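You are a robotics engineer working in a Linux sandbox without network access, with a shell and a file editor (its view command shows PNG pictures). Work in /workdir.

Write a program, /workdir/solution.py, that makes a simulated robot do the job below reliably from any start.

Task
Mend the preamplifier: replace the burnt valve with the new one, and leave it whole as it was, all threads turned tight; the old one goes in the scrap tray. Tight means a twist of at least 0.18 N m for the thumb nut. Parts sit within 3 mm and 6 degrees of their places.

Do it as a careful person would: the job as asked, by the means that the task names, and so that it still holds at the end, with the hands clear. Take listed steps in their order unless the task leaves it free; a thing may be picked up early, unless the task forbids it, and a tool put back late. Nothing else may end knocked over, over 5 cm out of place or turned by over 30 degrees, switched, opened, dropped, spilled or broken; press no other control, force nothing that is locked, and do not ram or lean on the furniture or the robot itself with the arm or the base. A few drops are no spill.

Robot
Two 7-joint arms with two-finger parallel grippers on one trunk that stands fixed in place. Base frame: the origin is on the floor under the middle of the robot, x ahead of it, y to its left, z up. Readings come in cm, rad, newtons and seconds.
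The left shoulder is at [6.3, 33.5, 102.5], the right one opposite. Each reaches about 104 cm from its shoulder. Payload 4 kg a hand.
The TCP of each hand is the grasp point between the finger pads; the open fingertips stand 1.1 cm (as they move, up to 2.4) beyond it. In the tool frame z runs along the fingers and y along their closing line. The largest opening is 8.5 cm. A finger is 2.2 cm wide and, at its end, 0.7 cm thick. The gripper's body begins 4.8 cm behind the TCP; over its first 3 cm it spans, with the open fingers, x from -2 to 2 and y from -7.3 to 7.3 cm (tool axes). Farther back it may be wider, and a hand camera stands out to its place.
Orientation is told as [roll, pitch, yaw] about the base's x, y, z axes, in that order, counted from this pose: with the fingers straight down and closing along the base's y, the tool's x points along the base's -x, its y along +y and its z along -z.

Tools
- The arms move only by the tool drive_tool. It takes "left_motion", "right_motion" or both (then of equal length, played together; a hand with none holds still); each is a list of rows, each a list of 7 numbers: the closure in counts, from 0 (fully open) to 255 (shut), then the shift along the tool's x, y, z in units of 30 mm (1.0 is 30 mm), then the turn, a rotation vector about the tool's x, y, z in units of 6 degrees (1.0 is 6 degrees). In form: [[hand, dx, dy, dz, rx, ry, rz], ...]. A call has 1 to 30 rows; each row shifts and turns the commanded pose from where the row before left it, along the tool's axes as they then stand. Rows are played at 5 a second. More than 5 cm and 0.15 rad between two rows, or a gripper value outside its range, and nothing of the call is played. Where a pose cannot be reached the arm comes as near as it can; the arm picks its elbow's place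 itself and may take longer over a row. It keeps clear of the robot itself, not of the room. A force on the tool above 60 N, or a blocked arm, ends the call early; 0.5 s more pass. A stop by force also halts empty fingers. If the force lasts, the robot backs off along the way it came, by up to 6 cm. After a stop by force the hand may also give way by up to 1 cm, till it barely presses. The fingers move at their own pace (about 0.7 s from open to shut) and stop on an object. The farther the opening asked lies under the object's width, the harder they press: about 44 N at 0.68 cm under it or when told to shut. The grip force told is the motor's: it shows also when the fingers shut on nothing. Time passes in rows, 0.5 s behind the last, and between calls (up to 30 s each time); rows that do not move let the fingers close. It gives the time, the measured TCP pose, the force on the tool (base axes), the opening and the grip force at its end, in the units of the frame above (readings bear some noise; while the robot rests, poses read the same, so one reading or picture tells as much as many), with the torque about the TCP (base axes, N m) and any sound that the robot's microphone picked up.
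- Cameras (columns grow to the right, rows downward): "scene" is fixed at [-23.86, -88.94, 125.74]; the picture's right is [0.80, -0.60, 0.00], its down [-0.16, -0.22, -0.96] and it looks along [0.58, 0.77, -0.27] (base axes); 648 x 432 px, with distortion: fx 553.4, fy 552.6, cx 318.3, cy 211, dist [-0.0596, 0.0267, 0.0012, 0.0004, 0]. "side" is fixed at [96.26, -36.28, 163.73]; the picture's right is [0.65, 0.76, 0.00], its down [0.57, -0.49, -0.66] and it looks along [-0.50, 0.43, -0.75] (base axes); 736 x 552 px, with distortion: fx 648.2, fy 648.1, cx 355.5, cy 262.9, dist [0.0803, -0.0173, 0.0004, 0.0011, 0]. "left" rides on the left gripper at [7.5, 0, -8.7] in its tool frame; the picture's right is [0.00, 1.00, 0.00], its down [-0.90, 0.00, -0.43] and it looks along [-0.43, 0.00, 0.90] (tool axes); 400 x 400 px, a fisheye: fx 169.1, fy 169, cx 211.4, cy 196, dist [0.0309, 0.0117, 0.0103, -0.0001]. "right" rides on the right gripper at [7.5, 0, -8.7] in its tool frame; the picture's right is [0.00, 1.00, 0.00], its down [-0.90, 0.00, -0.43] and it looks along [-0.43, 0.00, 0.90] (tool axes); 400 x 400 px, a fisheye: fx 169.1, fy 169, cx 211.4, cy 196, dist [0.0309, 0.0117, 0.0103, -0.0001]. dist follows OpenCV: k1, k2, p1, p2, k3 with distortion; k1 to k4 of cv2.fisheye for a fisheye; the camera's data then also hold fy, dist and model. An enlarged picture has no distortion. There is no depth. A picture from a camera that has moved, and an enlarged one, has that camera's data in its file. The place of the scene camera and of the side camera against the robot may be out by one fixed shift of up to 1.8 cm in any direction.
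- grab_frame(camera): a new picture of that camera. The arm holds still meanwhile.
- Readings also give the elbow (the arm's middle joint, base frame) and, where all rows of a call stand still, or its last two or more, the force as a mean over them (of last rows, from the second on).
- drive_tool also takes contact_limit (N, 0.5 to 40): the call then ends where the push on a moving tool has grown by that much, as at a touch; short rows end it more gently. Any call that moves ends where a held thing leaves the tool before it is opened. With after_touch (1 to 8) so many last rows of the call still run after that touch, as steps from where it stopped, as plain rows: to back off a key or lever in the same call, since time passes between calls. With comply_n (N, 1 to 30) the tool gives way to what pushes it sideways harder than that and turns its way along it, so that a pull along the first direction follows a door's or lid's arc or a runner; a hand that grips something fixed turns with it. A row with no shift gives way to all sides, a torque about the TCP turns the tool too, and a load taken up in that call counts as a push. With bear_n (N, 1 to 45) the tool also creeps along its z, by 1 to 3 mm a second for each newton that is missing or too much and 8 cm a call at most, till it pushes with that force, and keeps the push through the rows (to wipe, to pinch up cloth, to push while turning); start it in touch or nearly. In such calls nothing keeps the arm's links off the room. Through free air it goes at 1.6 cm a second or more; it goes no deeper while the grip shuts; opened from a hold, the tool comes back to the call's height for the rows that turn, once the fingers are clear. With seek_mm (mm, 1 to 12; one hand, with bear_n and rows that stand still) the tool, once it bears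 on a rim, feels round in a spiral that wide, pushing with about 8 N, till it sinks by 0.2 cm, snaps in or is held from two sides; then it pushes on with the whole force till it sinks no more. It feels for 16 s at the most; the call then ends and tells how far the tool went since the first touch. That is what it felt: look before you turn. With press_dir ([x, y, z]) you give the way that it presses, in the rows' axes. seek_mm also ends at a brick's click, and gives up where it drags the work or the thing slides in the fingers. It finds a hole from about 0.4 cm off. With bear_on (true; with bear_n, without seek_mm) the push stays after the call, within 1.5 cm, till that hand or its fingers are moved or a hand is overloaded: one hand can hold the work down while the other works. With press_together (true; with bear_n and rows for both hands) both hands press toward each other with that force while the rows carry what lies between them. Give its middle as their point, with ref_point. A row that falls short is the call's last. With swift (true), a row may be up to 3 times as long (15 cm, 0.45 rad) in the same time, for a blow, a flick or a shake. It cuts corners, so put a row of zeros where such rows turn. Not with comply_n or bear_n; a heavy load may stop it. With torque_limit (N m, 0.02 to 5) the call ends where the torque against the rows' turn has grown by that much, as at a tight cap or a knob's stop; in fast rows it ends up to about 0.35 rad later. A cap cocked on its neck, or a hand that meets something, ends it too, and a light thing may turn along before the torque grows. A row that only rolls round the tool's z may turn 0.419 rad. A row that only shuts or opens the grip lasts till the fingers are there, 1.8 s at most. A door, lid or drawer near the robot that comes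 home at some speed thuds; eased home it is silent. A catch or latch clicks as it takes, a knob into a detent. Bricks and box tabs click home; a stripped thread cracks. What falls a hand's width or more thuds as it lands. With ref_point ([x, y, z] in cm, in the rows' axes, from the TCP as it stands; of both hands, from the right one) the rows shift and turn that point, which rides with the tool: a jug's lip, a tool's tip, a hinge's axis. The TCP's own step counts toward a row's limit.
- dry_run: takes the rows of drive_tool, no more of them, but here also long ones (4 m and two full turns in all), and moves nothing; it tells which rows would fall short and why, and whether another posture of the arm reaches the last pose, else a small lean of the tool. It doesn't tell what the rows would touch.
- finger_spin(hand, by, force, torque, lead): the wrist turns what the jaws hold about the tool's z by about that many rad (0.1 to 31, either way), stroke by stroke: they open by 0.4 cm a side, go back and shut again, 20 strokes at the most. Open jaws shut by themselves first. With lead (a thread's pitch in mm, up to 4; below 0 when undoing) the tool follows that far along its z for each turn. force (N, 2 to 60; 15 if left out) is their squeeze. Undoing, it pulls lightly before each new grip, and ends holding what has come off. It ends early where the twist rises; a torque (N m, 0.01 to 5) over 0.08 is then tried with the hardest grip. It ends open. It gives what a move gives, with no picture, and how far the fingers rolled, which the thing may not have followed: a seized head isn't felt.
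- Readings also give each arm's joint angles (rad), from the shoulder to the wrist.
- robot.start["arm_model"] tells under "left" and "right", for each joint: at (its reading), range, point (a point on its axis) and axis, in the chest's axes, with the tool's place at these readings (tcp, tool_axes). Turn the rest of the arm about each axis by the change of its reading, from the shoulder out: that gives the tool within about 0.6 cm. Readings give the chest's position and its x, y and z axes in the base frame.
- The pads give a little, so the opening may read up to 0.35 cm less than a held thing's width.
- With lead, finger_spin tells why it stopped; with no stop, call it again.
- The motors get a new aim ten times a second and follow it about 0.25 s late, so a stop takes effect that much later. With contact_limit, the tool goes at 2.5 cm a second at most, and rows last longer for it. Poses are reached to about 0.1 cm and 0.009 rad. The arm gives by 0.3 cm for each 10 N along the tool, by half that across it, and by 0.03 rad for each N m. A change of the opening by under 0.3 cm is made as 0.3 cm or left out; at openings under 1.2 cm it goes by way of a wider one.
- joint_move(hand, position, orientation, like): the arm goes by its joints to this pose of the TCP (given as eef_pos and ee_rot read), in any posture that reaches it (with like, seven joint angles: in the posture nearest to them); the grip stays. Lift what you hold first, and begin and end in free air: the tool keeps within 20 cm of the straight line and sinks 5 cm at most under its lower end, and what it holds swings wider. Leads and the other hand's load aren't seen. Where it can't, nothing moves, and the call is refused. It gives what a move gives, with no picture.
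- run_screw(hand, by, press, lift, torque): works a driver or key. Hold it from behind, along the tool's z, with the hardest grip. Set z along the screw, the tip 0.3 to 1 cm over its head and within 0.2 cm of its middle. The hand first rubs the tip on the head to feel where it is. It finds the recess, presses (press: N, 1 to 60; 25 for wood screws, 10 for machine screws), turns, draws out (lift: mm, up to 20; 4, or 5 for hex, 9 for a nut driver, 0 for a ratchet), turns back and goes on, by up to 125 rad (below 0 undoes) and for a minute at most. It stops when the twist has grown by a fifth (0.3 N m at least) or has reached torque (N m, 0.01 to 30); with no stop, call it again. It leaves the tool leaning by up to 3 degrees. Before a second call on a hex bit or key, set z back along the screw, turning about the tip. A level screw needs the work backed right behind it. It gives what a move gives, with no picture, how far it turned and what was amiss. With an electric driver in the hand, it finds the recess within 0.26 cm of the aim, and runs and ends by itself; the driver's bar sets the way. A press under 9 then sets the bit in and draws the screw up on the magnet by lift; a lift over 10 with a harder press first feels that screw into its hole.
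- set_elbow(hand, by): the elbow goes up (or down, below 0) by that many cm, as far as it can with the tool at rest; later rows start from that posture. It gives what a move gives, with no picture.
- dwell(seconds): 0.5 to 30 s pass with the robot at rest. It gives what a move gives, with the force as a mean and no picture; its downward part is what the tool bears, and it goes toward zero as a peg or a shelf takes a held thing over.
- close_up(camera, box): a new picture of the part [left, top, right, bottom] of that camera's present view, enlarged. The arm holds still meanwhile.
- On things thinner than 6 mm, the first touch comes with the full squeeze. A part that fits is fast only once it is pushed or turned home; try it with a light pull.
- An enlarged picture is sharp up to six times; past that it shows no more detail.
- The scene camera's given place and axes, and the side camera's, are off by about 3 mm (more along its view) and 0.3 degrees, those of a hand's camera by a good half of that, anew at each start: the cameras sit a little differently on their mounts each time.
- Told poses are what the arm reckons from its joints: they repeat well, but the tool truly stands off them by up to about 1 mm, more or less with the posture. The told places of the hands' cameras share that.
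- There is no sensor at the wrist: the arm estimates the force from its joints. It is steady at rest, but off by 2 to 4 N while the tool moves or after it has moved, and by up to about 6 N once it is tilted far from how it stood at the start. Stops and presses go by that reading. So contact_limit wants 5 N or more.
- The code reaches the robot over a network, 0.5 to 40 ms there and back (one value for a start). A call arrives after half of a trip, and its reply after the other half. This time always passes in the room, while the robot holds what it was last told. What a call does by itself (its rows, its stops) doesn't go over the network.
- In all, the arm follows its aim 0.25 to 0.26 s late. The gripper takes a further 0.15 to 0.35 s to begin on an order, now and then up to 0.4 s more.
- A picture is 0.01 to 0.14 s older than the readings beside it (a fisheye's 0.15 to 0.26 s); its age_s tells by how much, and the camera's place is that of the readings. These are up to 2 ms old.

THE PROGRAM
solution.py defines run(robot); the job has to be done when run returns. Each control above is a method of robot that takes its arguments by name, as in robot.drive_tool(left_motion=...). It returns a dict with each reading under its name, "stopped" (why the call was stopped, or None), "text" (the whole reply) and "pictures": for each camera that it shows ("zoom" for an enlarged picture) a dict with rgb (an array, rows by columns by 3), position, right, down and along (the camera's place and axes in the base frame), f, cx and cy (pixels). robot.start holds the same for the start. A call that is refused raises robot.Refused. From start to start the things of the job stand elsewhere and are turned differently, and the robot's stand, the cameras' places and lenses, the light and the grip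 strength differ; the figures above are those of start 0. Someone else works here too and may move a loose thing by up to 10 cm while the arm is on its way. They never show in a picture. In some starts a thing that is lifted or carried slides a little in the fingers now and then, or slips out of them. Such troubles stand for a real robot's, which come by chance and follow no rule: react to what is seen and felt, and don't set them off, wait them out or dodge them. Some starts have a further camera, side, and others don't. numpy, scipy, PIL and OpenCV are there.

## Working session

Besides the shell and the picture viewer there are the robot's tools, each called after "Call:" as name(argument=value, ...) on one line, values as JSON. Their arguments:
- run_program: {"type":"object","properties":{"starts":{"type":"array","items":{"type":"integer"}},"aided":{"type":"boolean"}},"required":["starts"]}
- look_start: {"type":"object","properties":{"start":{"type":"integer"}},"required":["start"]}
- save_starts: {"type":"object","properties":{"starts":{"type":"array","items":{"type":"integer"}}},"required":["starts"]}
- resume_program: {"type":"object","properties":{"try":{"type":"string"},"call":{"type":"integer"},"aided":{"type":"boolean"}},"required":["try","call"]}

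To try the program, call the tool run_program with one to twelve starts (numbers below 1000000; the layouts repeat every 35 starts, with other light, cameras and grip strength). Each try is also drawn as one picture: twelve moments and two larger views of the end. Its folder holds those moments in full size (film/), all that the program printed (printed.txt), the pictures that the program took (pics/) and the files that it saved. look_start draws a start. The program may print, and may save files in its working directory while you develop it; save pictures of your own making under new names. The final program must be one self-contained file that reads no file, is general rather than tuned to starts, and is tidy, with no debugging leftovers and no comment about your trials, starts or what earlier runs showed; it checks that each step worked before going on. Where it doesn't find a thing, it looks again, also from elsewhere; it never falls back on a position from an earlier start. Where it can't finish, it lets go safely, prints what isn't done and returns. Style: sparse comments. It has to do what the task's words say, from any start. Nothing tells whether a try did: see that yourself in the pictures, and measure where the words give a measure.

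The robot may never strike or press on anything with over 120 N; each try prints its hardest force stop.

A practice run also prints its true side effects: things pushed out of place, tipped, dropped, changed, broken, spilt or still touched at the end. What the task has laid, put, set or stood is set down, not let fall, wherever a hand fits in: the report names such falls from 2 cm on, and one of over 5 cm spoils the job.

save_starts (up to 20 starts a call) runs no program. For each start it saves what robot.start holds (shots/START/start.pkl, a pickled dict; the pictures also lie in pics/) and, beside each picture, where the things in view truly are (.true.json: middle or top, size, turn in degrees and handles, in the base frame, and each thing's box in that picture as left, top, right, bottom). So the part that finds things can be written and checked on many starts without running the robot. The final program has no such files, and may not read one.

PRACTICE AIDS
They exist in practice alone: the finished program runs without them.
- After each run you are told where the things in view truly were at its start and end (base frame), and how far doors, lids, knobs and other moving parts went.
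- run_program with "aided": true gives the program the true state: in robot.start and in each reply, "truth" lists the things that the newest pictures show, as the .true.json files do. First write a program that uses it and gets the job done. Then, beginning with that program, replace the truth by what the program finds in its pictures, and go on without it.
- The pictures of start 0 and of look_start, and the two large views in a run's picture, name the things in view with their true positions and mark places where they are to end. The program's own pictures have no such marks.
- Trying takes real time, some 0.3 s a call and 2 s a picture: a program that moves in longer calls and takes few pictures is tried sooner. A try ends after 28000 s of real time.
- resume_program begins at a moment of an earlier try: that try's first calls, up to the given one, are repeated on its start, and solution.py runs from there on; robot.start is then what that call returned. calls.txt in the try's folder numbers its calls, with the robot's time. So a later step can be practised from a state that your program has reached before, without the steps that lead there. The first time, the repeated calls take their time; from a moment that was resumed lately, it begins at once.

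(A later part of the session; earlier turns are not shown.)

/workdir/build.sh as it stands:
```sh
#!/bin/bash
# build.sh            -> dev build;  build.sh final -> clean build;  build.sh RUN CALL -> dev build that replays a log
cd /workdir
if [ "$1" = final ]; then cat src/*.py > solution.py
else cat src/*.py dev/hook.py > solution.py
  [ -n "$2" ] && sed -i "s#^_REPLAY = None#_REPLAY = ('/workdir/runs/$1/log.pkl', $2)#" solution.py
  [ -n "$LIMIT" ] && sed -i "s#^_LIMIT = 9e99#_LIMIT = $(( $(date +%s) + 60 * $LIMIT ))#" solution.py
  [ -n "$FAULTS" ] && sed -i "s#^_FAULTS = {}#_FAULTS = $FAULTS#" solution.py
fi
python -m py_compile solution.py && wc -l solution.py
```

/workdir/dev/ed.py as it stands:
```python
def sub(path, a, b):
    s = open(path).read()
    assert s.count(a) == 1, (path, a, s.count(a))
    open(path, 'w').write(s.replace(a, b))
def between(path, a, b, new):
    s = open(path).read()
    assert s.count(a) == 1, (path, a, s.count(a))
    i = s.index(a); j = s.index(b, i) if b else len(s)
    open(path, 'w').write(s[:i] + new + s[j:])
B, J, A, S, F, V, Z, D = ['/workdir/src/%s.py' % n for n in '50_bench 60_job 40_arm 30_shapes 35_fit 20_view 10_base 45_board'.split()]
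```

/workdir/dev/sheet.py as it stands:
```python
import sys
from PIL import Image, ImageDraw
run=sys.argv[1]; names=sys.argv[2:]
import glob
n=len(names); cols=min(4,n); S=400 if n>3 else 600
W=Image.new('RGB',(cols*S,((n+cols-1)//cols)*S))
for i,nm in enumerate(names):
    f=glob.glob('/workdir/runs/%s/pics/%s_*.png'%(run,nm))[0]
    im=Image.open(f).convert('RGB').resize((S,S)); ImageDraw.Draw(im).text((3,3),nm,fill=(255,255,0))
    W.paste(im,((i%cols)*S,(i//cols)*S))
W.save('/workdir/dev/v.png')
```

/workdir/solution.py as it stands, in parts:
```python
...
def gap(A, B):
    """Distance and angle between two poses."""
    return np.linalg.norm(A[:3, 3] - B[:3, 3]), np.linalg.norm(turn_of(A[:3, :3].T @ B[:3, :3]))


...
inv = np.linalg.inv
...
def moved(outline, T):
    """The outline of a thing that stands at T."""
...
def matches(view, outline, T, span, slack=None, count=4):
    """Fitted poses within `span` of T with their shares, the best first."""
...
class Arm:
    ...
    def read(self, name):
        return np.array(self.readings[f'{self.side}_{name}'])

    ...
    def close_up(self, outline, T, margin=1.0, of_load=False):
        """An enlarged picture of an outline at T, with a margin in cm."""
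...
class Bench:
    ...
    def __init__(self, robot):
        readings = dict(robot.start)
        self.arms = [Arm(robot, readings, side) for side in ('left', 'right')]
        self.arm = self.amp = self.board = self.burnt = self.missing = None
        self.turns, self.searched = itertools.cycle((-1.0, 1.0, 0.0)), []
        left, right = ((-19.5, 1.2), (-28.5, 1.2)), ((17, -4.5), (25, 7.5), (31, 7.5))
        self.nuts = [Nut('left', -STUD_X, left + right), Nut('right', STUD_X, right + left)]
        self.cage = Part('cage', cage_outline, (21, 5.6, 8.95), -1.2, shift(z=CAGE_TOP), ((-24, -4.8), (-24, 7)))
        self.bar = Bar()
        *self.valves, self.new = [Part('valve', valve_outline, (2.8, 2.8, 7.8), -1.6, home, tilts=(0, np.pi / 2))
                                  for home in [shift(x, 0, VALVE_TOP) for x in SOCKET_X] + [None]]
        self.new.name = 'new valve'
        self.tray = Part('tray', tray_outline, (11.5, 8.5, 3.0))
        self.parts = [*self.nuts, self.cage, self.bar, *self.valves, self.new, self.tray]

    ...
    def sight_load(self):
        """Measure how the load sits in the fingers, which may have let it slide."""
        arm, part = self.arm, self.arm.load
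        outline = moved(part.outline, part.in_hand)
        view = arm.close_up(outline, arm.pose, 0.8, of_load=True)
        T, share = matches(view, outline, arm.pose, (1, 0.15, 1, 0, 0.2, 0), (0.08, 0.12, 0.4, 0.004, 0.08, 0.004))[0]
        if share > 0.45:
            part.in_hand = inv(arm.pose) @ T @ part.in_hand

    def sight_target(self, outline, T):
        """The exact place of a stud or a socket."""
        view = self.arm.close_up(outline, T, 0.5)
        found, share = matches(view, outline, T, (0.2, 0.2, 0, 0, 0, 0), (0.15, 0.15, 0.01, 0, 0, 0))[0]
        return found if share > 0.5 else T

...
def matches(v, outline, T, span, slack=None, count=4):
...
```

```bash
cd /workdir && cp -r src src_v5 && python - <<'E'
exec(open('dev/ed.py').read())
between(B,"""        outline = moved(part.outline, part.in_hand)
        view = arm.close_up(outline, arm.pose, 0.8, of_load=True)""","    def sight_target(","""        view = arm.close_up(moved(part.outline, part.in_hand), arm.pose, 0.8, of_load=True)
        span, slack = (1, 0.15, 1, 0, 0.2, 0), (0.08, 0.12, 0.4, 0.004, 0.08, 0.004)
        for _ in range(6):
            T, share = matches(view, moved(part.outline, part.in_hand), arm.pose, span, slack)[0]
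            if share < 0.45:
                return
            part.in_hand = inv(arm.pose) @ T @ part.in_hand
            if gap(T, arm.pose)[0] < (0.5 if part.round else 0.25):
                return

""")
sub(B,"(21, 5.6, 8.95), -1.2,","(21, 5.6, 8.95), -1.6,")
E
./build.sh final && awk 'length>120' solution.py; grep -n -A14 "def sight_load" solution.py; timeout 500 python dev/t6.py 3 12 14 22 25 29 32 2>&1 | cut -c1-200
```

```text
1525 solution.py
1061:    def sight_load(self):
1062-        """Measure how the load sits in the fingers, which may have let it slide."""
1063-        arm, part = self.arm, self.arm.load
1064-        view = arm.close_up(moved(part.outline, part.in_hand), arm.pose, 0.8, of_load=True)
1065-        span, slack = (1, 0.15, 1, 0, 0.2, 0), (0.08, 0.12, 0.4, 0.004, 0.08, 0.004)
1066-        for _ in range(6):
1067-            T, share = matches(view, moved(part.outline, part.in_hand), arm.pose, span, slack)[0]
1068-            if share < 0.45:
1069-                return
1070-            part.in_hand = inv(arm.pose) @ T @ part.in_hand
1071-            if gap(T, arm.pose)[0] < (0.5 if part.round else 0.25):
1072-                return
1073-
1074-    def sight_target(self, outline, T):
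1075-        """The exact place of a stud or a socket."""
3 r |r 60>60 @-20 |r 30>30 @17 |r 180>180 |r 180>180 L11 |r 180>180 L49 |r 180>180 |r 180>180 L11 |r 180>180 |r 60>60 |r 30>30 4.2
12 lr |l 0>60 @-20 |r 30>30 @17 |l 0>0 L11 |l 0>0 L5 |r 180>180 L49 |r 180>180 |l 0>0 L5 |l 0>0 L11 |l 60>0 |r 30>30 5.4
14 lr |l 0>60 @-19 |r 30>30 @17 |l 0>0 L17 |l 0>0 L11 |r 180>180 L49 |r 180>180 |l 0>0 L11 |l 0>0 L17 |l 60>0 |r 30>30 4.2
22 lr |l 0>60 @-20 |r 30>30 @17 |l 0>0 L17 |l 0>0 L11 |r 180>180 L49 |r 180>180 |l 0>0 L11 |l 0>0 L17 |l 60>0 |r 30>30 4.6
25 l |l 120>120 @-20 |l 0>30 @17 |l 180>180 |l 0>0 |l 0>17 L49 |l 0>0 |l 0>0 |l 180>180 |l 120>0 |l 30>0 4.3
29 lr |l 0>60 @-19 |r 30>30 @17 |l 0>0 L11 |l 0>0 L5 |r 180>180 L49 |r 180>180 |l 0>0 L5 |l 0>0 L11 |l 60>0 |r 30>30 4.8
32 lr |l 0>60 @-20 |l 0>30 @17 |l 0>0 |l 0>0 c8 |l 0>17 L49 |l 0>0 |l 0>0 |l 0>0 |l 60>0 |l 30>0 6.7
```

```bash
cd /workdir && python - <<'E'
exec(open('dev/ed.py').read())
sub(B,"< (0.5 if part.round else 0.25):","< 0.25:")
E
./build.sh final && grep -c "development only" solution.py; md5sum solution.py
```

```text
1525 solution.py
0
2d1143fc43296022b3183f22482c5728  solution.py
```

Call:
run_program(starts=[774,776,777,778,779,780,781,784,785,786,789,797])

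```text
start 774: the program ran to its end; ended at 2025 s after 996 calls; force stops 0; side effects: none; picture: runs/043_start774/film.png
truly, at the start (base frame, cm): preamplifier chassis middle [57.0, 8.6, 84.1], turned -92.0 degrees; valve cage middle [55.1, 8.7, 85.4], turned -92.0 degrees; valve middle [55.3, 13.2, 85.0], turned -92.0 degrees; valve middle [55.1, 8.7, 85.0], turned -92.0 degrees; valve middle [60.9, -9.0, 80.9], turned -92.0 degrees; thumb nut middle [55.4, 16.9, 90.6], turned -92.0 degrees; thumb nut middle [54.8, 0.5, 90.6], turned -92.0 degrees; burnt valve middle [55.0, 4.2, 85.0], turned -92.0 degrees; scrap tray top [52.5, -18.4, 77.3], turned -92.0 degrees; scrap tray middle [52.5, -18.4, 78.4], turned -92.0 degrees; preamplifier service board middle [57.0, 8.6, 77.1], turned -92.0 degrees; cassette deck rewind button middle [74.5, 18.5, 82.6], slid to -0.0 (shut 0.0, open 0.2); cassette deck play button middle [74.5, 14.5, 82.6], slid to -0.0 (shut 0.0, open 0.2); cassette deck forward button middle [74.5, 10.5, 82.6], slid to -0.0 (shut 0.0, open 0.2); disc writer write button middle [73.0, -18.7, 80.2], slid to -0.0 (shut 0.0, open 0.2); cable tester test button middle [74.2, 44.5, 80.7], slid to -0.0 (shut 0.0, open 0.2)
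truly, at the end (base frame, cm): preamplifier chassis middle [57.0, 8.7, 84.1], turned -92.0 degrees; valve cage middle [55.2, 8.8, 85.4], turned -92.0 degrees; valve middle [55.3, 13.2, 85.0], turned -92.0 degrees; valve middle [55.1, 8.7, 85.0], turned -92.0 degrees; valve middle [54.9, 4.2, 85.0], turned -79.0 degrees; thumb nut middle [55.4, 16.9, 90.6], turned 168.0 degrees; thumb nut middle [54.8, 0.6, 90.6], turned 126.0 degrees; burnt valve middle [52.4, -18.6, 78.8], turned 168.0 degrees; scrap tray top [52.4, -18.7, 77.3], turned -94.0 degrees; drum sampler erase button middle [73.5, -47.5, 80.7], slid to -0.0 (shut 0.0, open 0.2); cable tester test button middle [74.2, 44.5, 80.7], slid to -0.0 (shut 0.0, open 0.2); disc writer verify button middle [73.0, -30.3, 80.2], slid to -0.0 (shut 0.0, open 0.2); scrap tray middle [52.4, -18.7, 78.4], turned -94.0 degrees; drum sampler play button middle [76.5, -47.5, 80.7], slid to -0.0 (shut 0.0, open 0.2); preamplifier leaflet middle [55.6, 71.0, 89.3], turned -88.0 degrees
truly, parts that move: cassette deck rewind button slides from 0 (shut) to 2 (open) mm: -0 at the start, -0 to -0 on the way, -0 at the end; cassette deck play button slides from 0 (shut) to 2 (open) mm: -0 at the start, -0 to -0 on the way, -0 at the end; cassette deck forward button slides from 0 (shut) to 2 (open) mm: -0 at the start, -0 to -0 on the way, -0 at the end; disc writer write button slides from 0 (shut) to 2 (open) mm: -0 at the start, -0 to -0 on the way, -0 at the end; cable tester test button slides from 0 (shut) to 2 (open) mm: -0 at the start, -0 to -0 on the way, -0 at the end; cassette deck input knob turns from 0 (shut) to 270 (open) degrees: 162 at the start, 162 to 162 on the way, 162 at the end; cassette deck dub button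 slides from 0 (shut) to 2 (open) mm: -0 at the start, -0 to -0 on the way, -0 at the end; drum sampler erase button slides from 0 (shut) to 2 (open) mm: -0 at the start, -0 to -0 on the way, -0 at the end
Done: find the amplifier.
Done: take off the left nut.
Done: take off the right nut.
Done: take off the cage.
Done: take off the clamp bar.
Done: find the burnt valve.
Done: put the burnt valve in the tray.
Done: plug in the new valve.
Done: put back the clamp bar.
Done: put back the cage.
Done: screw on the left nut.
Trouble: the right nut left the fingers.
Trouble: something is in the way of the right hand.
Trouble: something is in the way of the right hand.
Trouble: something is in the way of the right hand.
Trouble: the right nut left the fingers.
Trouble: something is in the way of the right hand.
Done: screw on the right nut.

start 776: the program ran to its end; ended at 1782 s after 811 calls; force stops 0; side effects: none; picture: runs/043_start776/film.png
truly, at the start (base frame, cm): preamplifier chassis middle [67.4, 9.1, 84.1], turned -92.0 degrees; valve cage middle [65.5, 9.2, 85.4], turned -92.0 degrees; valve middle [65.6, 13.7, 85.0], turned -92.0 degrees; valve middle [65.5, 9.2, 85.0], turned -92.0 degrees; valve middle [71.4, -8.5, 80.9], turned -92.0 degrees; thumb nut middle [65.7, 17.4, 90.6], turned -92.0 degrees; thumb nut middle [65.3, 1.0, 90.6], turned -92.0 degrees; burnt valve middle [65.4, 4.7, 85.0], turned -92.0 degrees; scrap tray top [63.2, -18.0, 77.3], turned -92.0 degrees; scrap tray middle [63.2, -18.0, 78.4], turned -92.0 degrees
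truly, at the end (base frame, cm): preamplifier chassis middle [67.4, 9.1, 84.1], turned -92.0 degrees; valve cage middle [65.6, 9.2, 85.4], turned -91.0 degrees; valve middle [65.6, 13.7, 85.0], turned -92.0 degrees; valve middle [65.5, 9.2, 85.0], turned -92.0 degrees; valve middle [65.4, 4.7, 85.0], turned -85.0 degrees; thumb nut middle [65.7, 17.4, 90.6], turned -174.0 degrees; thumb nut middle [65.3, 1.0, 90.6], turned -120.0 degrees; burnt valve middle [63.2, -18.0, 78.8], turned 58.0 degrees; scrap tray top [63.2, -18.0, 77.3], turned -92.0 degrees
truly, parts that move: cassette deck play button slides from 0 (shut) to 2 (open) mm: -0 at the start, -0 to -0 on the way, -0 at the end; cassette deck forward button slides from 0 (shut) to 2 (open) mm: -0 at the start, -0 to -0 on the way, -0 at the end; cassette deck rewind button slides from 0 (shut) to 2 (open) mm: -0 at the start, -0 to -0 on the way, -0 at the end; cassette deck stop button slides from 0 (shut) to 2 (open) mm: -0 at the start, -0 to -0 on the way, -0 at the end; cassette deck dub button slides from 0 (shut) to 2 (open) mm: -0 at the start, -0 to -0 on the way, -0 at the end; cassette deck power switch turns from 0 (shut) to 50 (open) degrees: 0 at the start, 0 to 0 on the way, 0 at the end; cassette deck input knob turns from 0 (shut) to 270 (open) degrees: 162 at the start, 162 to 162 on the way, 162 at the end; disc writer write button slides from 0 (shut) to 2 (open) mm: -0 at the start, -0 to -0 on the way, -0 at the end
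Done: find the amplifier.
Trouble: the left nut left the fingers.
Done: take off the left nut.
Done: take off the right nut.
Done: take off the cage.
Done: take off the clamp bar.
Done: find the burnt valve.
Done: put the burnt valve in the tray.
Done: plug in the new valve.
Done: put back the clamp bar.
Done: put back the cage.
Done: screw on the left nut.
Done: screw on the right nut.

start 777: the program ran to its end; ended at 1735 s after 838 calls; force stops 0; side effects: none; picture: runs/043_start777/film.png
truly, at the start (base frame, cm): preamplifier chassis middle [55.7, 16.2, 84.1], turned -88.0 degrees; valve cage middle [53.8, 16.1, 85.4], turned -88.0 degrees; valve middle [53.7, 20.6, 85.0], turned -88.0 degrees; valve middle [53.8, 16.1, 85.0], turned -88.0 degrees; valve middle [60.7, -1.2, 80.9], turned -88.0 degrees; thumb nut middle [53.6, 24.3, 90.6], turned -88.0 degrees; thumb nut middle [54.0, 7.9, 90.6], turned -88.0 degrees; burnt valve middle [53.9, 11.6, 85.0], turned -88.0 degrees; scrap tray top [53.0, -11.1, 77.3], turned -88.0 degrees; preamplifier service board middle [55.7, 16.2, 77.1], turned -88.0 degrees; scrap tray middle [53.0, -11.1, 78.4], turned -88.0 degrees
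truly, at the end (base frame, cm): preamplifier chassis middle [55.7, 16.2, 84.1], turned -88.0 degrees; valve cage middle [53.8, 16.2, 85.4], turned -89.0 degrees; valve middle [53.7, 20.6, 85.0], turned -88.0 degrees; valve middle [53.8, 16.1, 85.0], turned -88.0 degrees; valve middle [53.9, 11.6, 85.0], turned -88.0 degrees; thumb nut middle [53.6, 24.3, 90.6], turned 103.0 degrees; thumb nut middle [54.0, 7.9, 90.6], turned -166.0 degrees; burnt valve middle [53.4, -11.6, 78.8], turned 81.0 degrees; scrap tray top [53.3, -11.3, 77.3], turned -91.0 degrees; cassette deck power switch middle [75.9, 36.0, 83.5], turned to 0.0 degrees (shut 0.0, open 50.0); drum sampler erase button middle [73.5, -37.5, 80.7], slid to -0.0 (shut 0.0, open 0.2); cassette deck rewind button middle [74.5, 28.5, 82.6], slid to -0.0 (shut 0.0, open 0.2); sampler hat pad middle [75.0, -45.6, 80.8], slid to -0.0 (shut 0.0, open 0.2); drum sampler play button middle [76.5, -37.5, 80.7], slid to -0.0 (shut 0.0, open 0.2); sampler tom pad middle [75.0, -50.2, 80.8], slid to -0.0 (shut 0.0, open 0.2); cassette deck play button middle [74.5, 24.5, 82.6], slid to -0.0 (shut 0.0, open 0.2)
truly, parts that move: cassette deck power switch turns from 0 (shut) to 50 (open) degrees: 0 at the start, 0 to 0 on the way, 0 at the end; cassette deck rewind button slides from 0 (shut) to 2 (open) mm: -0 at the start, -0 to -0 on the way, -0 at the end; cassette deck play button slides from 0 (shut) to 2 (open) mm: -0 at the start, -0 to -0 on the way, -0 at the end; drum sampler erase button slides from 0 (shut) to 2 (open) mm: -0 at the start, -0 to -0 on the way, -0 at the end; sampler hat pad slides from 0 (shut) to 2 (open) mm: -0 at the start, -0 to -0 on the way, -0 at the end; drum sampler play button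 slides from 0 (shut) to 2 (open) mm: -0 at the start, -0 to -0 on the way, -0 at the end; sampler tom pad slides from 0 (shut) to 2 (open) mm: -0 at the start, -0 to -0 on the way, -0 at the end; cassette deck stop button slides from 0 (shut) to 2 (open) mm: -0 at the start, -0 to -0 on the way, -0 at the end
Done: find the amplifier.
Done: take off the left nut.
Done: take off the right nut.
Done: take off the cage.
Done: take off the clamp bar.
Done: find the burnt valve.
Done: put the burnt valve in the tray.
Done: plug in the new valve.
Done: put back the clamp bar.
Done: put back the cage.
Done: screw on the left nut.
Trouble: the right nut left the fingers.
Done: screw on the right nut.

start 778: the program ran to its end; ended at 1614 s after 752 calls; force stops 0; side effects: none; picture: runs/043_start778/film.png
truly, at the start (base frame, cm): preamplifier chassis middle [62.6, 1.2, 84.1], turned -91.0 degrees; valve cage middle [60.7, 1.3, 85.4], turned -91.0 degrees; valve middle [60.8, 5.8, 85.0], turned -91.0 degrees; valve middle [60.7, 1.3, 85.0], turned -91.0 degrees; valve middle [66.7, -16.4, 80.9], turned -91.0 degrees; thumb nut middle [60.9, 9.4, 90.6], turned -91.0 degrees; thumb nut middle [60.5, -6.9, 90.6], turned -91.0 degrees; burnt valve middle [60.6, -3.2, 85.0], turned -91.0 degrees; scrap tray top [58.5, -25.9, 77.3], turned -91.0 degrees
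truly, at the end (base frame, cm): preamplifier chassis middle [62.6, 1.2, 84.1], turned -91.0 degrees; valve cage middle [60.7, 1.2, 85.4], turned -92.0 degrees; valve middle [60.8, 5.7, 85.0], turned -91.0 degrees; valve middle [60.7, 1.2, 85.0], turned -91.0 degrees; valve middle [60.5, -3.3, 85.0], turned -91.0 degrees; thumb nut middle [60.9, 9.4, 90.6], turned 20.0 degrees; thumb nut middle [60.5, -6.9, 90.6], turned 150.0 degrees; burnt valve middle [58.5, -25.8, 78.8], turned 88.0 degrees; scrap tray top [58.4, -25.9, 77.3], turned -91.0 degrees; preamplifier leaflet middle [61.5, 60.1, 89.3], turned -91.0 degrees; scrap tray middle [58.4, -25.9, 78.4], turned -91.0 degrees
truly, parts that move: cassette deck forward button slides from 0 (shut) to 2 (open) mm: -0 at the start, -0 to -0 on the way, -0 at the end; cassette deck play button slides from 0 (shut) to 2 (open) mm: -0 at the start, -0 to -0 on the way, -0 at the end; cassette deck stop button slides from 0 (shut) to 2 (open) mm: -0 at the start, -0 to -0 on the way, -0 at the end; cassette deck rewind button slides from 0 (shut) to 2 (open) mm: -0 at the start, -0 to -0 on the way, -0 at the end; cassette deck dub button slides from 0 (shut) to 2 (open) mm: -0 at the start, -0 to -0 on the way, -0 at the end; cassette deck power switch turns from 0 (shut) to 50 (open) degrees: 0 at the start, 0 to 0 on the way, 0 at the end; cassette deck input knob turns from 0 (shut) to 270 (open) degrees: 162 at the start, 162 to 162 on the way, 162 at the end; cable tester test button slides from 0 (shut) to 2 (open) mm: -0 at the start, -0 to -0 on the way, -0 at the end
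Done: find the amplifier.
Done: take off the left nut.
Done: take off the right nut.
Done: take off the cage.
Done: take off the clamp bar.
Done: find the burnt valve.
Done: put the burnt valve in the tray.
Done: plug in the new valve.
Done: put back the clamp bar.
Done: put back the cage.
Done: screw on the left nut.
Done: screw on the right nut.

start 779: the program ran to its end; ended at 664 s after 236 calls; force stops 0; side effects: none; picture: runs/043_start779/film.png
truly, at the start (base frame, cm): preamplifier chassis middle [61.0, 3.4, 84.1], turned -88.0 degrees; valve cage middle [59.1, 3.3, 85.4], turned -88.0 degrees; valve middle [58.9, 7.8, 85.0], turned -88.0 degrees; valve middle [59.1, 3.3, 85.0], turned -88.0 degrees; valve middle [66.2, -14.0, 80.9], turned -88.0 degrees; thumb nut middle [58.8, 11.5, 90.6], turned -88.0 degrees; thumb nut middle [59.4, -4.9, 90.6], turned -88.0 degrees; burnt valve middle [59.3, -1.2, 85.0], turned -88.0 degrees; scrap tray top [58.5, -24.0, 77.3], turned -88.0 degrees; preamplifier service board middle [61.0, 3.4, 77.1], turned -88.0 degrees; scrap tray middle [58.5, -24.0, 78.4], turned -88.0 degrees
truly, at the end (base frame, cm): preamplifier chassis middle [61.0, 3.4, 84.1], turned -88.0 degrees; valve cage middle [59.1, 3.3, 85.4], turned -88.0 degrees; valve middle [58.9, 7.8, 85.0], turned -88.0 degrees; valve middle [59.1, 3.3, 85.0], turned -88.0 degrees; valve middle [66.2, -14.0, 80.9], turned -88.0 degrees; thumb nut middle [59.3, 22.7, 77.7], turned -63.0 degrees; thumb nut middle [67.6, -21.7, 77.7], turned -91.0 degrees; burnt valve middle [59.3, -1.2, 85.0], turned -88.0 degrees; scrap tray top [58.5, -24.0, 77.3], turned -88.0 degrees; preamplifier leaflet middle [61.9, 63.0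, 89.3], turned -89.0 degrees; scrap tray middle [58.5, -24.0, 78.4], turned -88.0 degrees
truly, parts that move: cassette deck forward button slides from 0 (shut) to 2 (open) mm: -0 at the start, -0 to -0 on the way, -0 at the end; cassette deck play button slides from 0 (shut) to 2 (open) mm: -0 at the start, -0 to -0 on the way, -0 at the end; cassette deck stop button slides from 0 (shut) to 2 (open) mm: -0 at the start, -0 to -0 on the way, -0 at the end; cassette deck rewind button slides from 0 (shut) to 2 (open) mm: -0 at the start, -0 to -0 on the way, -0 at the end; cassette deck dub button slides from 0 (shut) to 2 (open) mm: -0 at the start, -0 to -0 on the way, -0 at the end; cassette deck input knob turns from 0 (shut) to 270 (open) degrees: 162 at the start, 162 to 162 on the way, 162 at the end; cassette deck power switch turns from 0 (shut) to 50 (open) degrees: 0 at the start, 0 to 0 on the way, 0 at the end; cable tester test button slides from 0 (shut) to 2 (open) mm: -0 at the start, -0 to -0 on the way, -0 at the end
Done: find the amplifier.
Done: take off the left nut.
Trouble: something lies under the right nut.
Trouble: there is no place for the right nut.
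Trouble: there is no place for the right nut.
Trouble: there is no place for the right nut.
Trouble: there is no place for the right nut.
Trouble: there is no place for the right nut.
Trouble: there is no place for the right nut.
Trouble: there is no place for the right nut.
Not done: take off the right nut; take off the cage; take off the clamp bar; find the burnt valve; put the burnt valve in the tray; plug in the new valve; put back the clamp bar; put back the cage; screw on the left nut; screw on the right nut

start 780: the program ran to its end; ended at 1794 s after 763 calls; force stops 0; side effects: none; picture: runs/043_start780/film.png
truly, at the start (base frame, cm): preamplifier chassis middle [47.0, 8.6, 84.1], turned -88.0 degrees; valve cage middle [45.1, 8.5, 85.4], turned -88.0 degrees; valve middle [45.0, 13.0, 85.0], turned -88.0 degrees; valve middle [45.1, 8.5, 85.0], turned -88.0 degrees; valve middle [52.0, -8.8, 80.9], turned -88.0 degrees; thumb nut middle [44.9, 16.7, 90.6], turned -88.0 degrees; thumb nut middle [45.4, 0.3, 90.6], turned -88.0 degrees; burnt valve middle [45.3, 4.0, 85.0], turned -88.0 degrees; scrap tray top [44.3, -18.7, 77.3], turned -88.0 degrees; scrap tray middle [44.3, -18.7, 78.4], turned -88.0 degrees; cassette deck power switch middle [65.9, 26.0, 83.5], turned to 0.0 degrees (shut 0.0, open 50.0); cassette deck rewind button middle [64.5, 18.5, 82.6], slid to -0.0 (shut 0.0, open 0.2); preamplifier service board middle [47.0, 8.6, 77.1], turned -88.0 degrees; cassette deck play button middle [64.5, 14.5, 82.6], slid to -0.0 (shut 0.0, open 0.2); cassette deck forward button middle [64.5, 10.5, 82.6], slid to -0.0 (shut 0.0, open 0.2); cassette deck input knob middle [66.0, -4.5, 83.1], turned to 162.0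 degrees (shut 0.0, open 270.0)
truly, at the end (base frame, cm): preamplifier chassis middle [47.0, 8.6, 84.1], turned -89.0 degrees; valve cage middle [45.2, 8.6, 85.4], turned -89.0 degrees; valve middle [45.0, 13.0, 85.0], turned -89.0 degrees; valve middle [45.1, 8.5, 85.0], turned -89.0 degrees; valve middle [45.3, 4.0, 85.0], turned -89.0 degrees; thumb nut middle [44.9, 16.7, 90.6], turned 79.0 degrees; thumb nut middle [45.4, 0.3, 90.6], turned 135.0 degrees; burnt valve middle [44.6, -20.2, 78.8], turned 141.0 degrees; scrap tray top [44.3, -18.7, 77.3], turned -88.0 degrees; cable tester test button middle [64.2, 44.5, 80.7], slid to -0.0 (shut 0.0, open 0.2); drum sampler erase button middle [63.5, -47.5, 80.7], slid to -0.0 (shut 0.0, open 0.2); cassette deck power switch middle [65.9, 26.0, 83.5], turned to 0.0 degrees (shut 0.0, open 50.0); disc writer verify button middle [63.0, -30.3, 80.2], slid to -0.0 (shut 0.0, open 0.2); drum sampler play button middle [66.5, -47.5, 80.7], slid to -0.0 (shut 0.0, open 0.2); drum sampler record button middle [69.5, -47.5, 80.7], slid to -0.0 (shut 0.0, open 0.2); sampler hat pad middle [65.0, -55.6, 80.8], slid to -0.0 (shut 0.0, open 0.2)
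truly, parts that move: cassette deck power switch turns from 0 (shut) to 50 (open) degrees: 0 at the start, 0 to 0 on the way, 0 at the end; cassette deck rewind button slides from 0 (shut) to 2 (open) mm: -0 at the start, -0 to -0 on the way, -0 at the end; cassette deck play button slides from 0 (shut) to 2 (open) mm: -0 at the start, -0 to -0 on the way, -0 at the end; cassette deck forward button slides from 0 (shut) to 2 (open) mm: -0 at the start, -0 to -0 on the way, -0 at the end; cassette deck input knob turns from 0 (shut) to 270 (open) degrees: 162 at the start, 162 to 162 on the way, 162 at the end; cable tester test button slides from 0 (shut) to 2 (open) mm: -0 at the start, -0 to -0 on the way, -0 at the end; drum sampler erase button slides from 0 (shut) to 2 (open) mm: -0 at the start, -0 to -0 on the way, -0 at the end; disc writer verify button slides from 0 (shut) to 2 (open) mm: -0 at the start, -0 to -0 on the way, -0 at the end
Done: find the amplifier.
Done: take off the left nut.
Done: take off the right nut.
Done: take off the cage.
Done: take off the clamp bar.
Done: find the burnt valve.
Done: put the burnt valve in the tray.
Done: plug in the new valve.
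Done: put back the clamp bar.
Done: put back the cage.
Done: screw on the left nut.
Done: screw on the right nut.

start 781: the program ran to its end; ended at 1992 s after 854 calls; force stops 0; side effects: none; picture: runs/043_start781/film.png
truly, at the start (base frame, cm): preamplifier chassis middle [61.6, 3.0, 84.1], turned -93.0 degrees; valve cage middle [59.7, 3.1, 85.4], turned -93.0 degrees; valve middle [59.9, 7.6, 85.0], turned -93.0 degrees; valve middle [59.7, 3.1, 85.0], turned -93.0 degrees; valve middle [65.1, -14.7, 80.9], turned -93.0 degrees; thumb nut middle [60.1, 11.3, 90.6], turned -93.0 degrees; thumb nut middle [59.2, -5.1, 90.6], turned -93.0 degrees; burnt valve middle [59.4, -1.4, 85.0], turned -93.0 degrees; scrap tray top [56.6, -24.0, 77.3], turned -93.0 degrees
truly, at the end (base frame, cm): preamplifier chassis middle [61.6, 3.0, 84.1], turned -93.0 degrees; valve cage middle [59.7, 3.2, 85.4], turned -93.0 degrees; valve middle [60.0, 7.6, 85.0], turned -93.0 degrees; valve middle [59.7, 3.1, 85.0], turned -93.0 degrees; valve middle [59.4, -1.4, 85.0], turned -93.0 degrees; thumb nut middle [60.2, 11.3, 90.6], turned -165.0 degrees; thumb nut middle [59.2, -5.1, 90.6], turned -133.0 degrees; burnt valve middle [59.0, -24.0, 78.8], turned 177.0 degrees; scrap tray top [56.6, -24.0, 77.3], turned -93.0 degrees; preamplifier leaflet middle [63.6, 60.6, 89.3], turned -90.0 degrees; scrap tray middle [56.6, -24.0, 78.4], turned -93.0 degrees
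truly, parts that move: cassette deck forward button slides from 0 (shut) to 2 (open) mm: -0 at the start, -0 to -0 on the way, -0 at the end; cassette deck play button slides from 0 (shut) to 2 (open) mm: -0 at the start, -0 to -0 on the way, -0 at the end; cassette deck stop button slides from 0 (shut) to 2 (open) mm: -0 at the start, -0 to -0 on the way, -0 at the end; cassette deck rewind button slides from 0 (shut) to 2 (open) mm: -0 at the start, -0 to -0 on the way, -0 at the end; cassette deck dub button slides from 0 (shut) to 2 (open) mm: -0 at the start, -0 to -0 on the way, -0 at the end; cassette deck input knob turns from 0 (shut) to 270 (open) degrees: 162 at the start, 162 to 162 on the way, 162 at the end; cassette deck power switch turns from 0 (shut) to 50 (open) degrees: 0 at the start, 0 to 0 on the way, 0 at the end; cable tester test button slides from 0 (shut) to 2 (open) mm: -0 at the start, -0 to -0 on the way, -0 at the end
Done: find the amplifier.
Done: take off the left nut.
Done: take off the right nut.
Done: take off the cage.
Done: take off the clamp bar.
Done: find the burnt valve.
Done: put the burnt valve in the tray.
Done: plug in the new valve.
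Done: put back the clamp bar.
Done: put back the cage.
Done: screw on the left nut.
Done: screw on the right nut.

start 784: the program ran to its end; ended at 2202 s after 927 calls; force stops 0; side effects: none; picture: runs/043_start784/film.png
truly, at the start (base frame, cm): preamplifier chassis middle [67.1, -3.6, 84.1], turned -89.0 degrees; valve cage middle [65.2, -3.7, 85.4], turned -89.0 degrees; valve middle [65.1, 0.8, 85.0], turned -89.0 degrees; valve middle [65.2, -3.7, 85.0], turned -89.0 degrees; valve middle [72.1, -21.0, 80.9], turned -89.0 degrees; thumb nut middle [65.0, 4.5, 90.6], turned -89.0 degrees; thumb nut middle [65.4, -11.9, 90.6], turned -89.0 degrees; burnt valve middle [65.3, -8.2, 85.0], turned -89.0 degrees; scrap tray top [64.3, -30.9, 77.3], turned -89.0 degrees; preamplifier service board middle [67.1, -3.6, 77.1], turned -89.0 degrees
truly, at the end (base frame, cm): preamplifier chassis middle [67.1, -3.6, 84.1], turned -89.0 degrees; valve cage middle [65.3, -3.6, 85.4], turned -89.0 degrees; valve middle [65.1, 0.8, 85.0], turned -89.0 degrees; valve middle [65.2, -3.7, 85.0], turned -89.0 degrees; valve middle [65.3, -8.2, 85.0], turned -89.0 degrees; thumb nut middle [65.0, 4.5, 90.6], turned -139.0 degrees; thumb nut middle [65.4, -11.9, 90.6], turned -48.0 degrees; burnt valve middle [64.1, -32.0, 78.8], turned 13.0 degrees; scrap tray top [64.3, -30.9, 77.3], turned -89.0 degrees; scrap tray middle [64.3, -30.9, 78.4], turned -89.0 degrees; preamplifier leaflet middle [69.5, 59.6, 89.3], turned -89.0 degrees
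truly, parts that move: cassette deck dub button slides from 0 (shut) to 2 (open) mm: -0 at the start, -0 to -0 on the way, -0 at the end; cassette deck stop button slides from 0 (shut) to 2 (open) mm: -0 at the start, -0 to -0 on the way, -0 at the end; cassette deck forward button slides from 0 (shut) to 2 (open) mm: -0 at the start, -0 to -0 on the way, -0 at the end; cassette deck input knob turns from 0 (shut) to 270 (open) degrees: 162 at the start, 162 to 162 on the way, 162 at the end; cassette deck play button slides from 0 (shut) to 2 (open) mm: -0 at the start, -0 to -0 on the way, -0 at the end; cassette deck rewind button slides from 0 (shut) to 2 (open) mm: -0 at the start, -0 to -0 on the way, -0 at the end; cassette deck power switch turns from 0 (shut) to 50 (open) degrees: 0 at the start, 0 to 0 on the way, 0 at the end; cable tester test button slides from 0 (shut) to 2 (open) mm: -0 at the start, -0 to -0 on the way, -0 at the end
Done: find the amplifier.
Done: take off the left nut.
Done: take off the right nut.
Done: take off the cage.
Done: take off the clamp bar.
Done: find the burnt valve.
Done: put the burnt valve in the tray.
Done: plug in the new valve.
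Done: put back the clamp bar.
Done: put back the cage.
Done: screw on the left nut.
Done: screw on the right nut.

start 785: the program ran to its end; ended at 1553 s after 698 calls; force stops 0; side effects: none; picture: runs/043_start785/film.png
truly, at the start (base frame, cm): preamplifier chassis middle [46.8, -46.6, 84.1], turned -134.0 degrees; valve cage middle [45.5, -45.3, 85.4], turned -134.0 degrees; valve middle [48.6, -42.0, 85.0], turned -134.0 degrees; valve middle [45.5, -45.3, 85.0], turned -134.0 degrees; valve middle [38.1, -62.4, 80.9], turned -134.0 degrees; thumb nut middle [51.1, -39.3, 90.6], turned -134.0 degrees; thumb nut middle [39.8, -51.2, 90.6], turned -134.0 degrees; burnt valve middle [42.4, -48.5, 85.0], turned -134.0 degrees; scrap tray top [25.6, -63.9, 77.3], turned -134.0 degrees; preamplifier service board middle [46.8, -46.6, 77.1], turned -134.0 degrees; scrap tray middle [25.6, -63.9, 78.4], turned -134.0 degrees
truly, at the end (base frame, cm): preamplifier chassis middle [46.8, -46.6, 84.1], turned -134.0 degrees; valve cage middle [45.4, -45.4, 85.4], turned -133.0 degrees; valve middle [48.5, -42.0, 85.0], turned -134.0 degrees; valve middle [45.4, -45.3, 85.0], turned -134.0 degrees; valve middle [42.3, -48.5, 85.0], turned -134.0 degrees; thumb nut middle [51.1, -39.3, 90.6], turned -173.0 degrees; thumb nut middle [39.8, -51.2, 90.6], turned 42.0 degrees; burnt valve middle [25.5, -63.9, 78.8], turned -116.0 degrees; scrap tray top [25.6, -63.9, 77.3], turned -134.0 degrees; preamplifier service board middle [46.8, -46.6, 77.1], turned -134.0 degrees; cassette deck dub button middle [68.6, -50.9, 82.6], slid to -0.0 (shut 0.0, open 0.2); cassette deck input knob middle [64.7, -56.9, 83.1], turned to 162.0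 degrees (shut 0.0, open 270.0); cassette deck stop button middle [71.4, -48.1, 82.6], slid to -0.0 (shut 0.0, open 0.2); cassette deck forward button middle [74.3, -45.2, 82.6], slid to -0.0 (shut 0.0, open 0.2); cassette deck play button middle [77.1, -42.4, 82.6], slid to -0.0 (shut 0.0, open 0.2); disc writer write button middle [52.6, -64.8, 80.2], slid to -0.0 (shut 0.0, open 0.2)
truly, parts that move: cassette deck dub button slides from 0 (shut) to 2 (open) mm: -0 at the start, -0 to -0 on the way, -0 at the end; cassette deck input knob turns from 0 (shut) to 270 (open) degrees: 162 at the start, 162 to 162 on the way, 162 at the end; cassette deck stop button slides from 0 (shut) to 2 (open) mm: -0 at the start, -0 to -0 on the way, -0 at the end; cassette deck forward button slides from 0 (shut) to 2 (open) mm: -0 at the start, -0 to -0 on the way, -0 at the end; cassette deck play button slides from 0 (shut) to 2 (open) mm: -0 at the start, -0 to -0 on the way, -0 at the end; disc writer write button slides from 0 (shut) to 2 (open) mm: -0 at the start, -0 to -0 on the way, -0 at the end; disc writer verify button slides from 0 (shut) to 2 (open) mm: -0 at the start, -0 to -0 on the way, -0 at the end; cassette deck rewind button slides from 0 (shut) to 2 (open) mm: -0 at the start, -0 to -0 on the way, -0 at the end
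Done: find the amplifier.
Done: take off the left nut.
Done: take off the right nut.
Done: take off the cage.
Done: take off the clamp bar.
Done: find the burnt valve.
Done: put the burnt valve in the tray.
Done: plug in the new valve.
Done: put back the clamp bar.
Done: put back the cage.
Done: screw on the left nut.
Done: screw on the right nut.

start 786: the program ran to its end; ended at 1619 s after 732 calls; force stops 0; side effects: none; picture: runs/043_start786/film.png
truly, at the start (base frame, cm): preamplifier chassis middle [50.2, 57.5, 84.1], turned -47.0 degrees; valve cage middle [48.8, 56.2, 85.4], turned -47.0 degrees; valve middle [45.7, 59.5, 85.0], turned -47.0 degrees; valve middle [48.8, 56.2, 85.0], turned -47.0 degrees; valve middle [65.5, 47.9, 80.9], turned -47.0 degrees; thumb nut middle [43.2, 62.2, 90.6], turned -47.0 degrees; thumb nut middle [54.4, 50.3, 90.6], turned -47.0 degrees; burnt valve middle [51.9, 53.0, 85.0], turned -47.0 degrees; scrap tray top [66.3, 35.3, 77.3], turned -47.0 degrees; preamplifier service board middle [50.2, 57.5, 77.1], turned -47.0 degrees; cassette deck forward button middle [59.4, 74.2, 82.6], slid to -0.0 (shut 0.0, open 0.2); cassette deck stop button middle [62.2, 71.4, 82.6], slid to -0.0 (shut 0.0, open 0.2); cassette deck play button middle [56.6, 77.1, 82.6], slid to -0.0 (shut 0.0, open 0.2); cassette deck dub button middle [65.1, 68.6, 82.6], slid to -0.0 (shut 0.0, open 0.2)
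truly, at the end (base frame, cm): preamplifier chassis middle [50.2, 57.5, 84.1], turned -47.0 degrees; valve cage middle [48.9, 56.2, 85.4], turned -47.0 degrees; valve middle [45.7, 59.5, 85.0], turned -47.0 degrees; valve middle [48.8, 56.2, 85.0], turned -47.0 degrees; valve middle [51.9, 53.0, 85.0], turned -47.0 degrees; thumb nut middle [43.2, 62.2, 90.6], turned 177.0 degrees; thumb nut middle [54.4, 50.3, 90.6], turned 61.0 degrees; burnt valve middle [66.2, 35.2, 78.8], turned -151.0 degrees; scrap tray top [66.3, 35.3, 77.3], turned -47.0 degrees; scrap tray middle [66.3, 35.3, 78.4], turned -47.0 degrees; preamplifier service board middle [50.2, 57.5, 77.1], turned -47.0 degrees
truly, parts that move: cassette deck forward button slides from 0 (shut) to 2 (open) mm: -0 at the start, -0 to -0 on the way, -0 at the end; cassette deck stop button slides from 0 (shut) to 2 (open) mm: -0 at the start, -0 to -0 on the way, -0 at the end; cassette deck play button slides from 0 (shut) to 2 (open) mm: -0 at the start, -0 to -0 on the way, -0 at the end; cassette deck dub button slides from 0 (shut) to 2 (open) mm: -0 at the start, -0 to -0 on the way, -0 at the end; cassette deck input knob turns from 0 (shut) to 270 (open) degrees: 162 at the start, 162 to 162 on the way, 162 at the end; cassette deck rewind button slides from 0 (shut) to 2 (open) mm: -0 at the start, -0 to -0 on the way, -0 at the end; cassette deck power switch turns from 0 (shut) to 50 (open) degrees: 0 at the start, 0 to 0 on the way, 0 at the end; cable tester test button slides from 0 (shut) to 2 (open) mm: -0 at the start, -0 to -0 on the way, -0 at the end
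Done: find the amplifier.
Done: take off the left nut.
Done: take off the right nut.
Done: take off the cage.
Done: take off the clamp bar.
Done: find the burnt valve.
Done: put the burnt valve in the tray.
Done: plug in the new valve.
Done: put back the clamp bar.
Done: put back the cage.
Trouble: the left nut left the fingers.
Done: screw on the left nut.
Done: screw on the right nut.

start 789: the program ran to its end; ended at 1676 s after 736 calls; force stops 0; side effects: none; picture: runs/043_start789/film.png
truly, at the start (base frame, cm): preamplifier chassis middle [66.3, 14.7, 84.1], turned -92.0 degrees; valve cage middle [64.4, 14.7, 85.4], turned -92.0 degrees; valve middle [64.6, 19.2, 85.0], turned -92.0 degrees; valve middle [64.4, 14.7, 85.0], turned -92.0 degrees; valve middle [70.4, -2.9, 80.9], turned -92.0 degrees; thumb nut middle [64.7, 22.9, 90.6], turned -92.0 degrees; thumb nut middle [64.2, 6.5, 90.6], turned -92.0 degrees; burnt valve middle [64.3, 10.2, 85.0], turned -92.0 degrees; scrap tray top [62.1, -12.4, 77.3], turned -92.0 degrees; scrap tray middle [62.1, -12.4, 78.4], turned -92.0 degrees
truly, at the end (base frame, cm): preamplifier chassis middle [66.3, 14.7, 84.1], turned -91.0 degrees; valve cage middle [64.5, 14.7, 85.4], turned -92.0 degrees; valve middle [64.5, 19.2, 85.0], turned -91.0 degrees; valve middle [64.4, 14.7, 85.0], turned -91.0 degrees; valve middle [64.3, 10.2, 85.0], turned -122.0 degrees; thumb nut middle [64.6, 22.9, 90.6], turned -93.0 degrees; thumb nut middle [64.2, 6.5, 90.6], turned -96.0 degrees; burnt valve middle [61.6, -12.3, 78.8], turned -170.0 degrees; scrap tray top [62.1, -12.4, 77.3], turned -92.0 degrees
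truly, parts that move: cassette deck forward button slides from 0 (shut) to 2 (open) mm: -0 at the start, -0 to -0 on the way, -0 at the end; cassette deck play button slides from 0 (shut) to 2 (open) mm: -0 at the start, -0 to -0 on the way, -0 at the end; cassette deck stop button slides from 0 (shut) to 2 (open) mm: -0 at the start, -0 to -0 on the way, -0 at the end; cassette deck rewind button slides from 0 (shut) to 2 (open) mm: -0 at the start, -0 to -0 on the way, -0 at the end; cassette deck dub button slides from 0 (shut) to 2 (open) mm: -0 at the start, -0 to -0 on the way, -0 at the end; cassette deck power switch turns from 0 (shut) to 50 (open) degrees: 0 at the start, 0 to 0 on the way, 0 at the end; cassette deck input knob turns from 0 (shut) to 270 (open) degrees: 162 at the start, 162 to 162 on the way, 162 at the end; disc writer write button slides from 0 (shut) to 2 (open) mm: -0 at the start, -0 to -0 on the way, -0 at the end
Done: find the amplifier.
Done: take off the left nut.
Done: take off the right nut.
Done: take off the cage.
Done: take off the clamp bar.
Done: find the burnt valve.
Done: put the burnt valve in the tray.
Done: plug in the new valve.
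Done: put back the clamp bar.
Done: put back the cage.
Done: screw on the left nut.
Done: screw on the right nut.

start 797: the program ran to its end; ended at 1609 s after 743 calls; force stops 0; side effects: none; picture: runs/043_start797/film.png
truly, at the start (base frame, cm): preamplifier chassis middle [54.5, 45.9, 84.1], turned -45.0 degrees; valve cage middle [53.2, 44.5, 85.4], turned -45.0 degrees; valve middle [50.0, 47.7, 85.0], turned -45.0 degrees; valve middle [53.2, 44.5, 85.0], turned -45.0 degrees; valve middle [70.1, 36.7, 80.9], turned -45.0 degrees; thumb nut middle [47.4, 50.3, 90.6], turned -45.0 degrees; thumb nut middle [59.0, 38.7, 90.6], turned -45.0 degrees; burnt valve middle [56.3, 41.4, 85.0], turned -45.0 degrees; scrap tray top [71.3, 24.2, 77.3], turned -45.0 degrees; cassette deck forward button middle [55.9, 70.7, 82.6], slid to -0.0 (shut 0.0, open 0.2); cassette deck play button middle [53.0, 73.5, 82.6], slid to -0.0 (shut 0.0, open 0.2); cassette deck stop button middle [58.7, 67.9, 82.6], slid to -0.0 (shut 0.0, open 0.2); cassette deck rewind button middle [50.2, 76.4, 82.6], slid to -0.0 (shut 0.0, open 0.2); cassette deck dub button middle [61.5, 65.1, 82.6], slid to -0.0 (shut 0.0, open 0.2); cassette deck power switch middle [45.9, 82.7, 83.5], turned to 0.0 degrees (shut 0.0, open 50.0); preamplifier service board middle [54.5, 45.9, 77.1], turned -45.0 degrees
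truly, at the end (base frame, cm): preamplifier chassis middle [54.5, 45.9, 84.1], turned -45.0 degrees; valve cage middle [53.2, 44.6, 85.4], turned -45.0 degrees; valve middle [50.0, 47.7, 85.0], turned -45.0 degrees; valve middle [53.2, 44.5, 85.0], turned -45.0 degrees; valve middle [56.3, 41.3, 85.0], turned -45.0 degrees; thumb nut middle [47.4, 50.3, 90.6], turned -23.0 degrees; thumb nut middle [59.0, 38.7, 90.6], turned 23.0 degrees; burnt valve middle [70.9, 24.6, 78.8], turned 80.0 degrees; scrap tray top [71.3, 24.2, 77.3], turned -45.0 degrees; preamplifier service board middle [54.5, 45.9, 77.1], turned -45.0 degrees; cassette deck input knob middle [67.5, 61.2, 83.1], turned to 162.0 degrees (shut 0.0, open 270.0); cassette deck dub button middle [61.5, 65.1, 82.6], slid to -0.0 (shut 0.0, open 0.2); cassette deck stop button middle [58.7, 67.9, 82.6], slid to -0.0 (shut 0.0, open 0.2); disc writer write button middle [75.4, 49.0, 80.2], slid to -0.0 (shut 0.0, open 0.2)
truly, parts that move: cassette deck forward button slides from 0 (shut) to 2 (open) mm: -0 at the start, -0 to -0 on the way, -0 at the end; cassette deck play button slides from 0 (shut) to 2 (open) mm: -0 at the start, -0 to -0 on the way, -0 at the end; cassette deck stop button slides from 0 (shut) to 2 (open) mm: -0 at the start, -0 to -0 on the way, -0 at the end; cassette deck rewind button slides from 0 (shut) to 2 (open) mm: -0 at the start, -0 to -0 on the way, -0 at the end; cassette deck dub button slides from 0 (shut) to 2 (open) mm: -0 at the start, -0 to -0 on the way, -0 at the end; cassette deck power switch turns from 0 (shut) to 50 (open) degrees: 0 at the start, 0 to 0 on the way, 0 at the end; cassette deck input knob turns from 0 (shut) to 270 (open) degrees: 162 at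 the start, 162 to 162 on the way, 162 at the end; disc writer write button slides from 0 (shut) to 2 (open) mm: -0 at the start, -0 to -0 on the way, -0 at the end
Done: find the amplifier.
Done: take off the left nut.
Done: take off the right nut.
Done: take off the cage.
Done: take off the clamp bar.
Done: find the burnt valve.
Done: put the burnt valve in the tray.
Done: plug in the new valve.
Done: put back the clamp bar.
Done: put back the cage.
Done: screw on the left nut.
Done: screw on the right nut.
```

```bash
cd /workdir && sed -n '150,240p' runs/043_start779/calls.txt | cut -c1-200; ls runs/043_start779/pics | tail -40 | grep png | tr '\n' ' '
```

```text
150 372.5 s close_up
151 373.2 s drive_tool
152 374.9 s drive_tool
153 375.6 s drive_tool
154 376.3 s drive_tool
155 377.1 s drive_tool
156 377.8 s drive_tool
157 440.4 s finger_spin
158 441.6 s drive_tool
159 442.6 s drive_tool
160 449.1 s drive_tool
161 450.4 s drive_tool
162 451.1 s drive_tool
163 451.8 s drive_tool
164 452.8 s dwell
165 452.8 s close_up
166 454.0 s drive_tool
167 454.7 s drive_tool
168 455.7 s dwell
169 455.8 s close_up
170 456.5 s drive_tool
171 458.4 s drive_tool
172 459.1 s drive_tool
173 459.9 s drive_tool
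174 460.6 s drive_tool
175 524.1 s finger_spin
176 525.1 s drive_tool
177 526.0 s drive_tool
178 532.5 s drive_tool
179 533.9 s drive_tool
180 534.6 s drive_tool
181 535.3 s drive_tool
182 536.3 s dwell
183 536.3 s close_up
184 537.6 s drive_tool
185 538.3 s drive_tool
186 539.3 s dwell
187 539.3 s close_up
188 540.1 s drive_tool
189 541.8 s drive_tool
190 542.5 s drive_tool
191 543.2 s drive_tool
192 544.0 s drive_tool
193 544.7 s drive_tool
194 588.9 s finger_spin
195 589.6 s drive_tool
196 592.7 s drive_tool
197 593.4 s drive_tool
198 596.3 s drive_tool
199 597.0 s drive_tool
200 598.1 s dwell
201 598.1 s close_up
202 605.9 s drive_tool
203 606.6 s drive_tool
204 607.3 s drive_tool
205 608.3 s dwell
206 608.3 s close_up
207 609.6 s drive_tool
208 610.4 s drive_tool
209 612.2 s drive_tool
210 613.2 s dwell
211 613.3 s close_up
212 615.1 s drive_tool
213 616.1 s dwell
214 616.1 s close_up
215 618.3 s dwell
216 620.8 s drive_tool
217 622.4 s dwell
218 624.0 s dwell
219 625.5 s dwell
220 627.1 s dwell
221 628.7 s dwell
222 630.3 s dwell
223 632.5 s drive_tool
224 633.2 s drive_tool
225 639.7 s drive_tool
226 646.2 s drive_tool
227 651.5 s drive_tool
228 652.5 s dwell
229 652.5 s close_up
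230 654.6 s drive_tool
231 655.6 s dwell
232 655.6 s close_up
233 657.4 s drive_tool
234 659.6 s drive_tool
235 661.5 s drive_tool
236 664.4 s joint_move
088_zoom.png 104_zoom.png 108_zoom.png 125_zoom.png 130_zoom.png 146_zoom.png 151_zoom.png 159_zoom.png 168_zoom.png 172_zoom.png 188_zoom.png 192_zoom.png 207_zoom.png 211_zoom.png 226_zoom.png 231_zoom.png 236_zoom.png 239_zoom.png 255_zoom.png 259_zoom.png 
```

```bash
cd /workdir && python dev/sheet.py 043_start779 207 211 226 231 236 239 255 259
```

```text
(no output)
```

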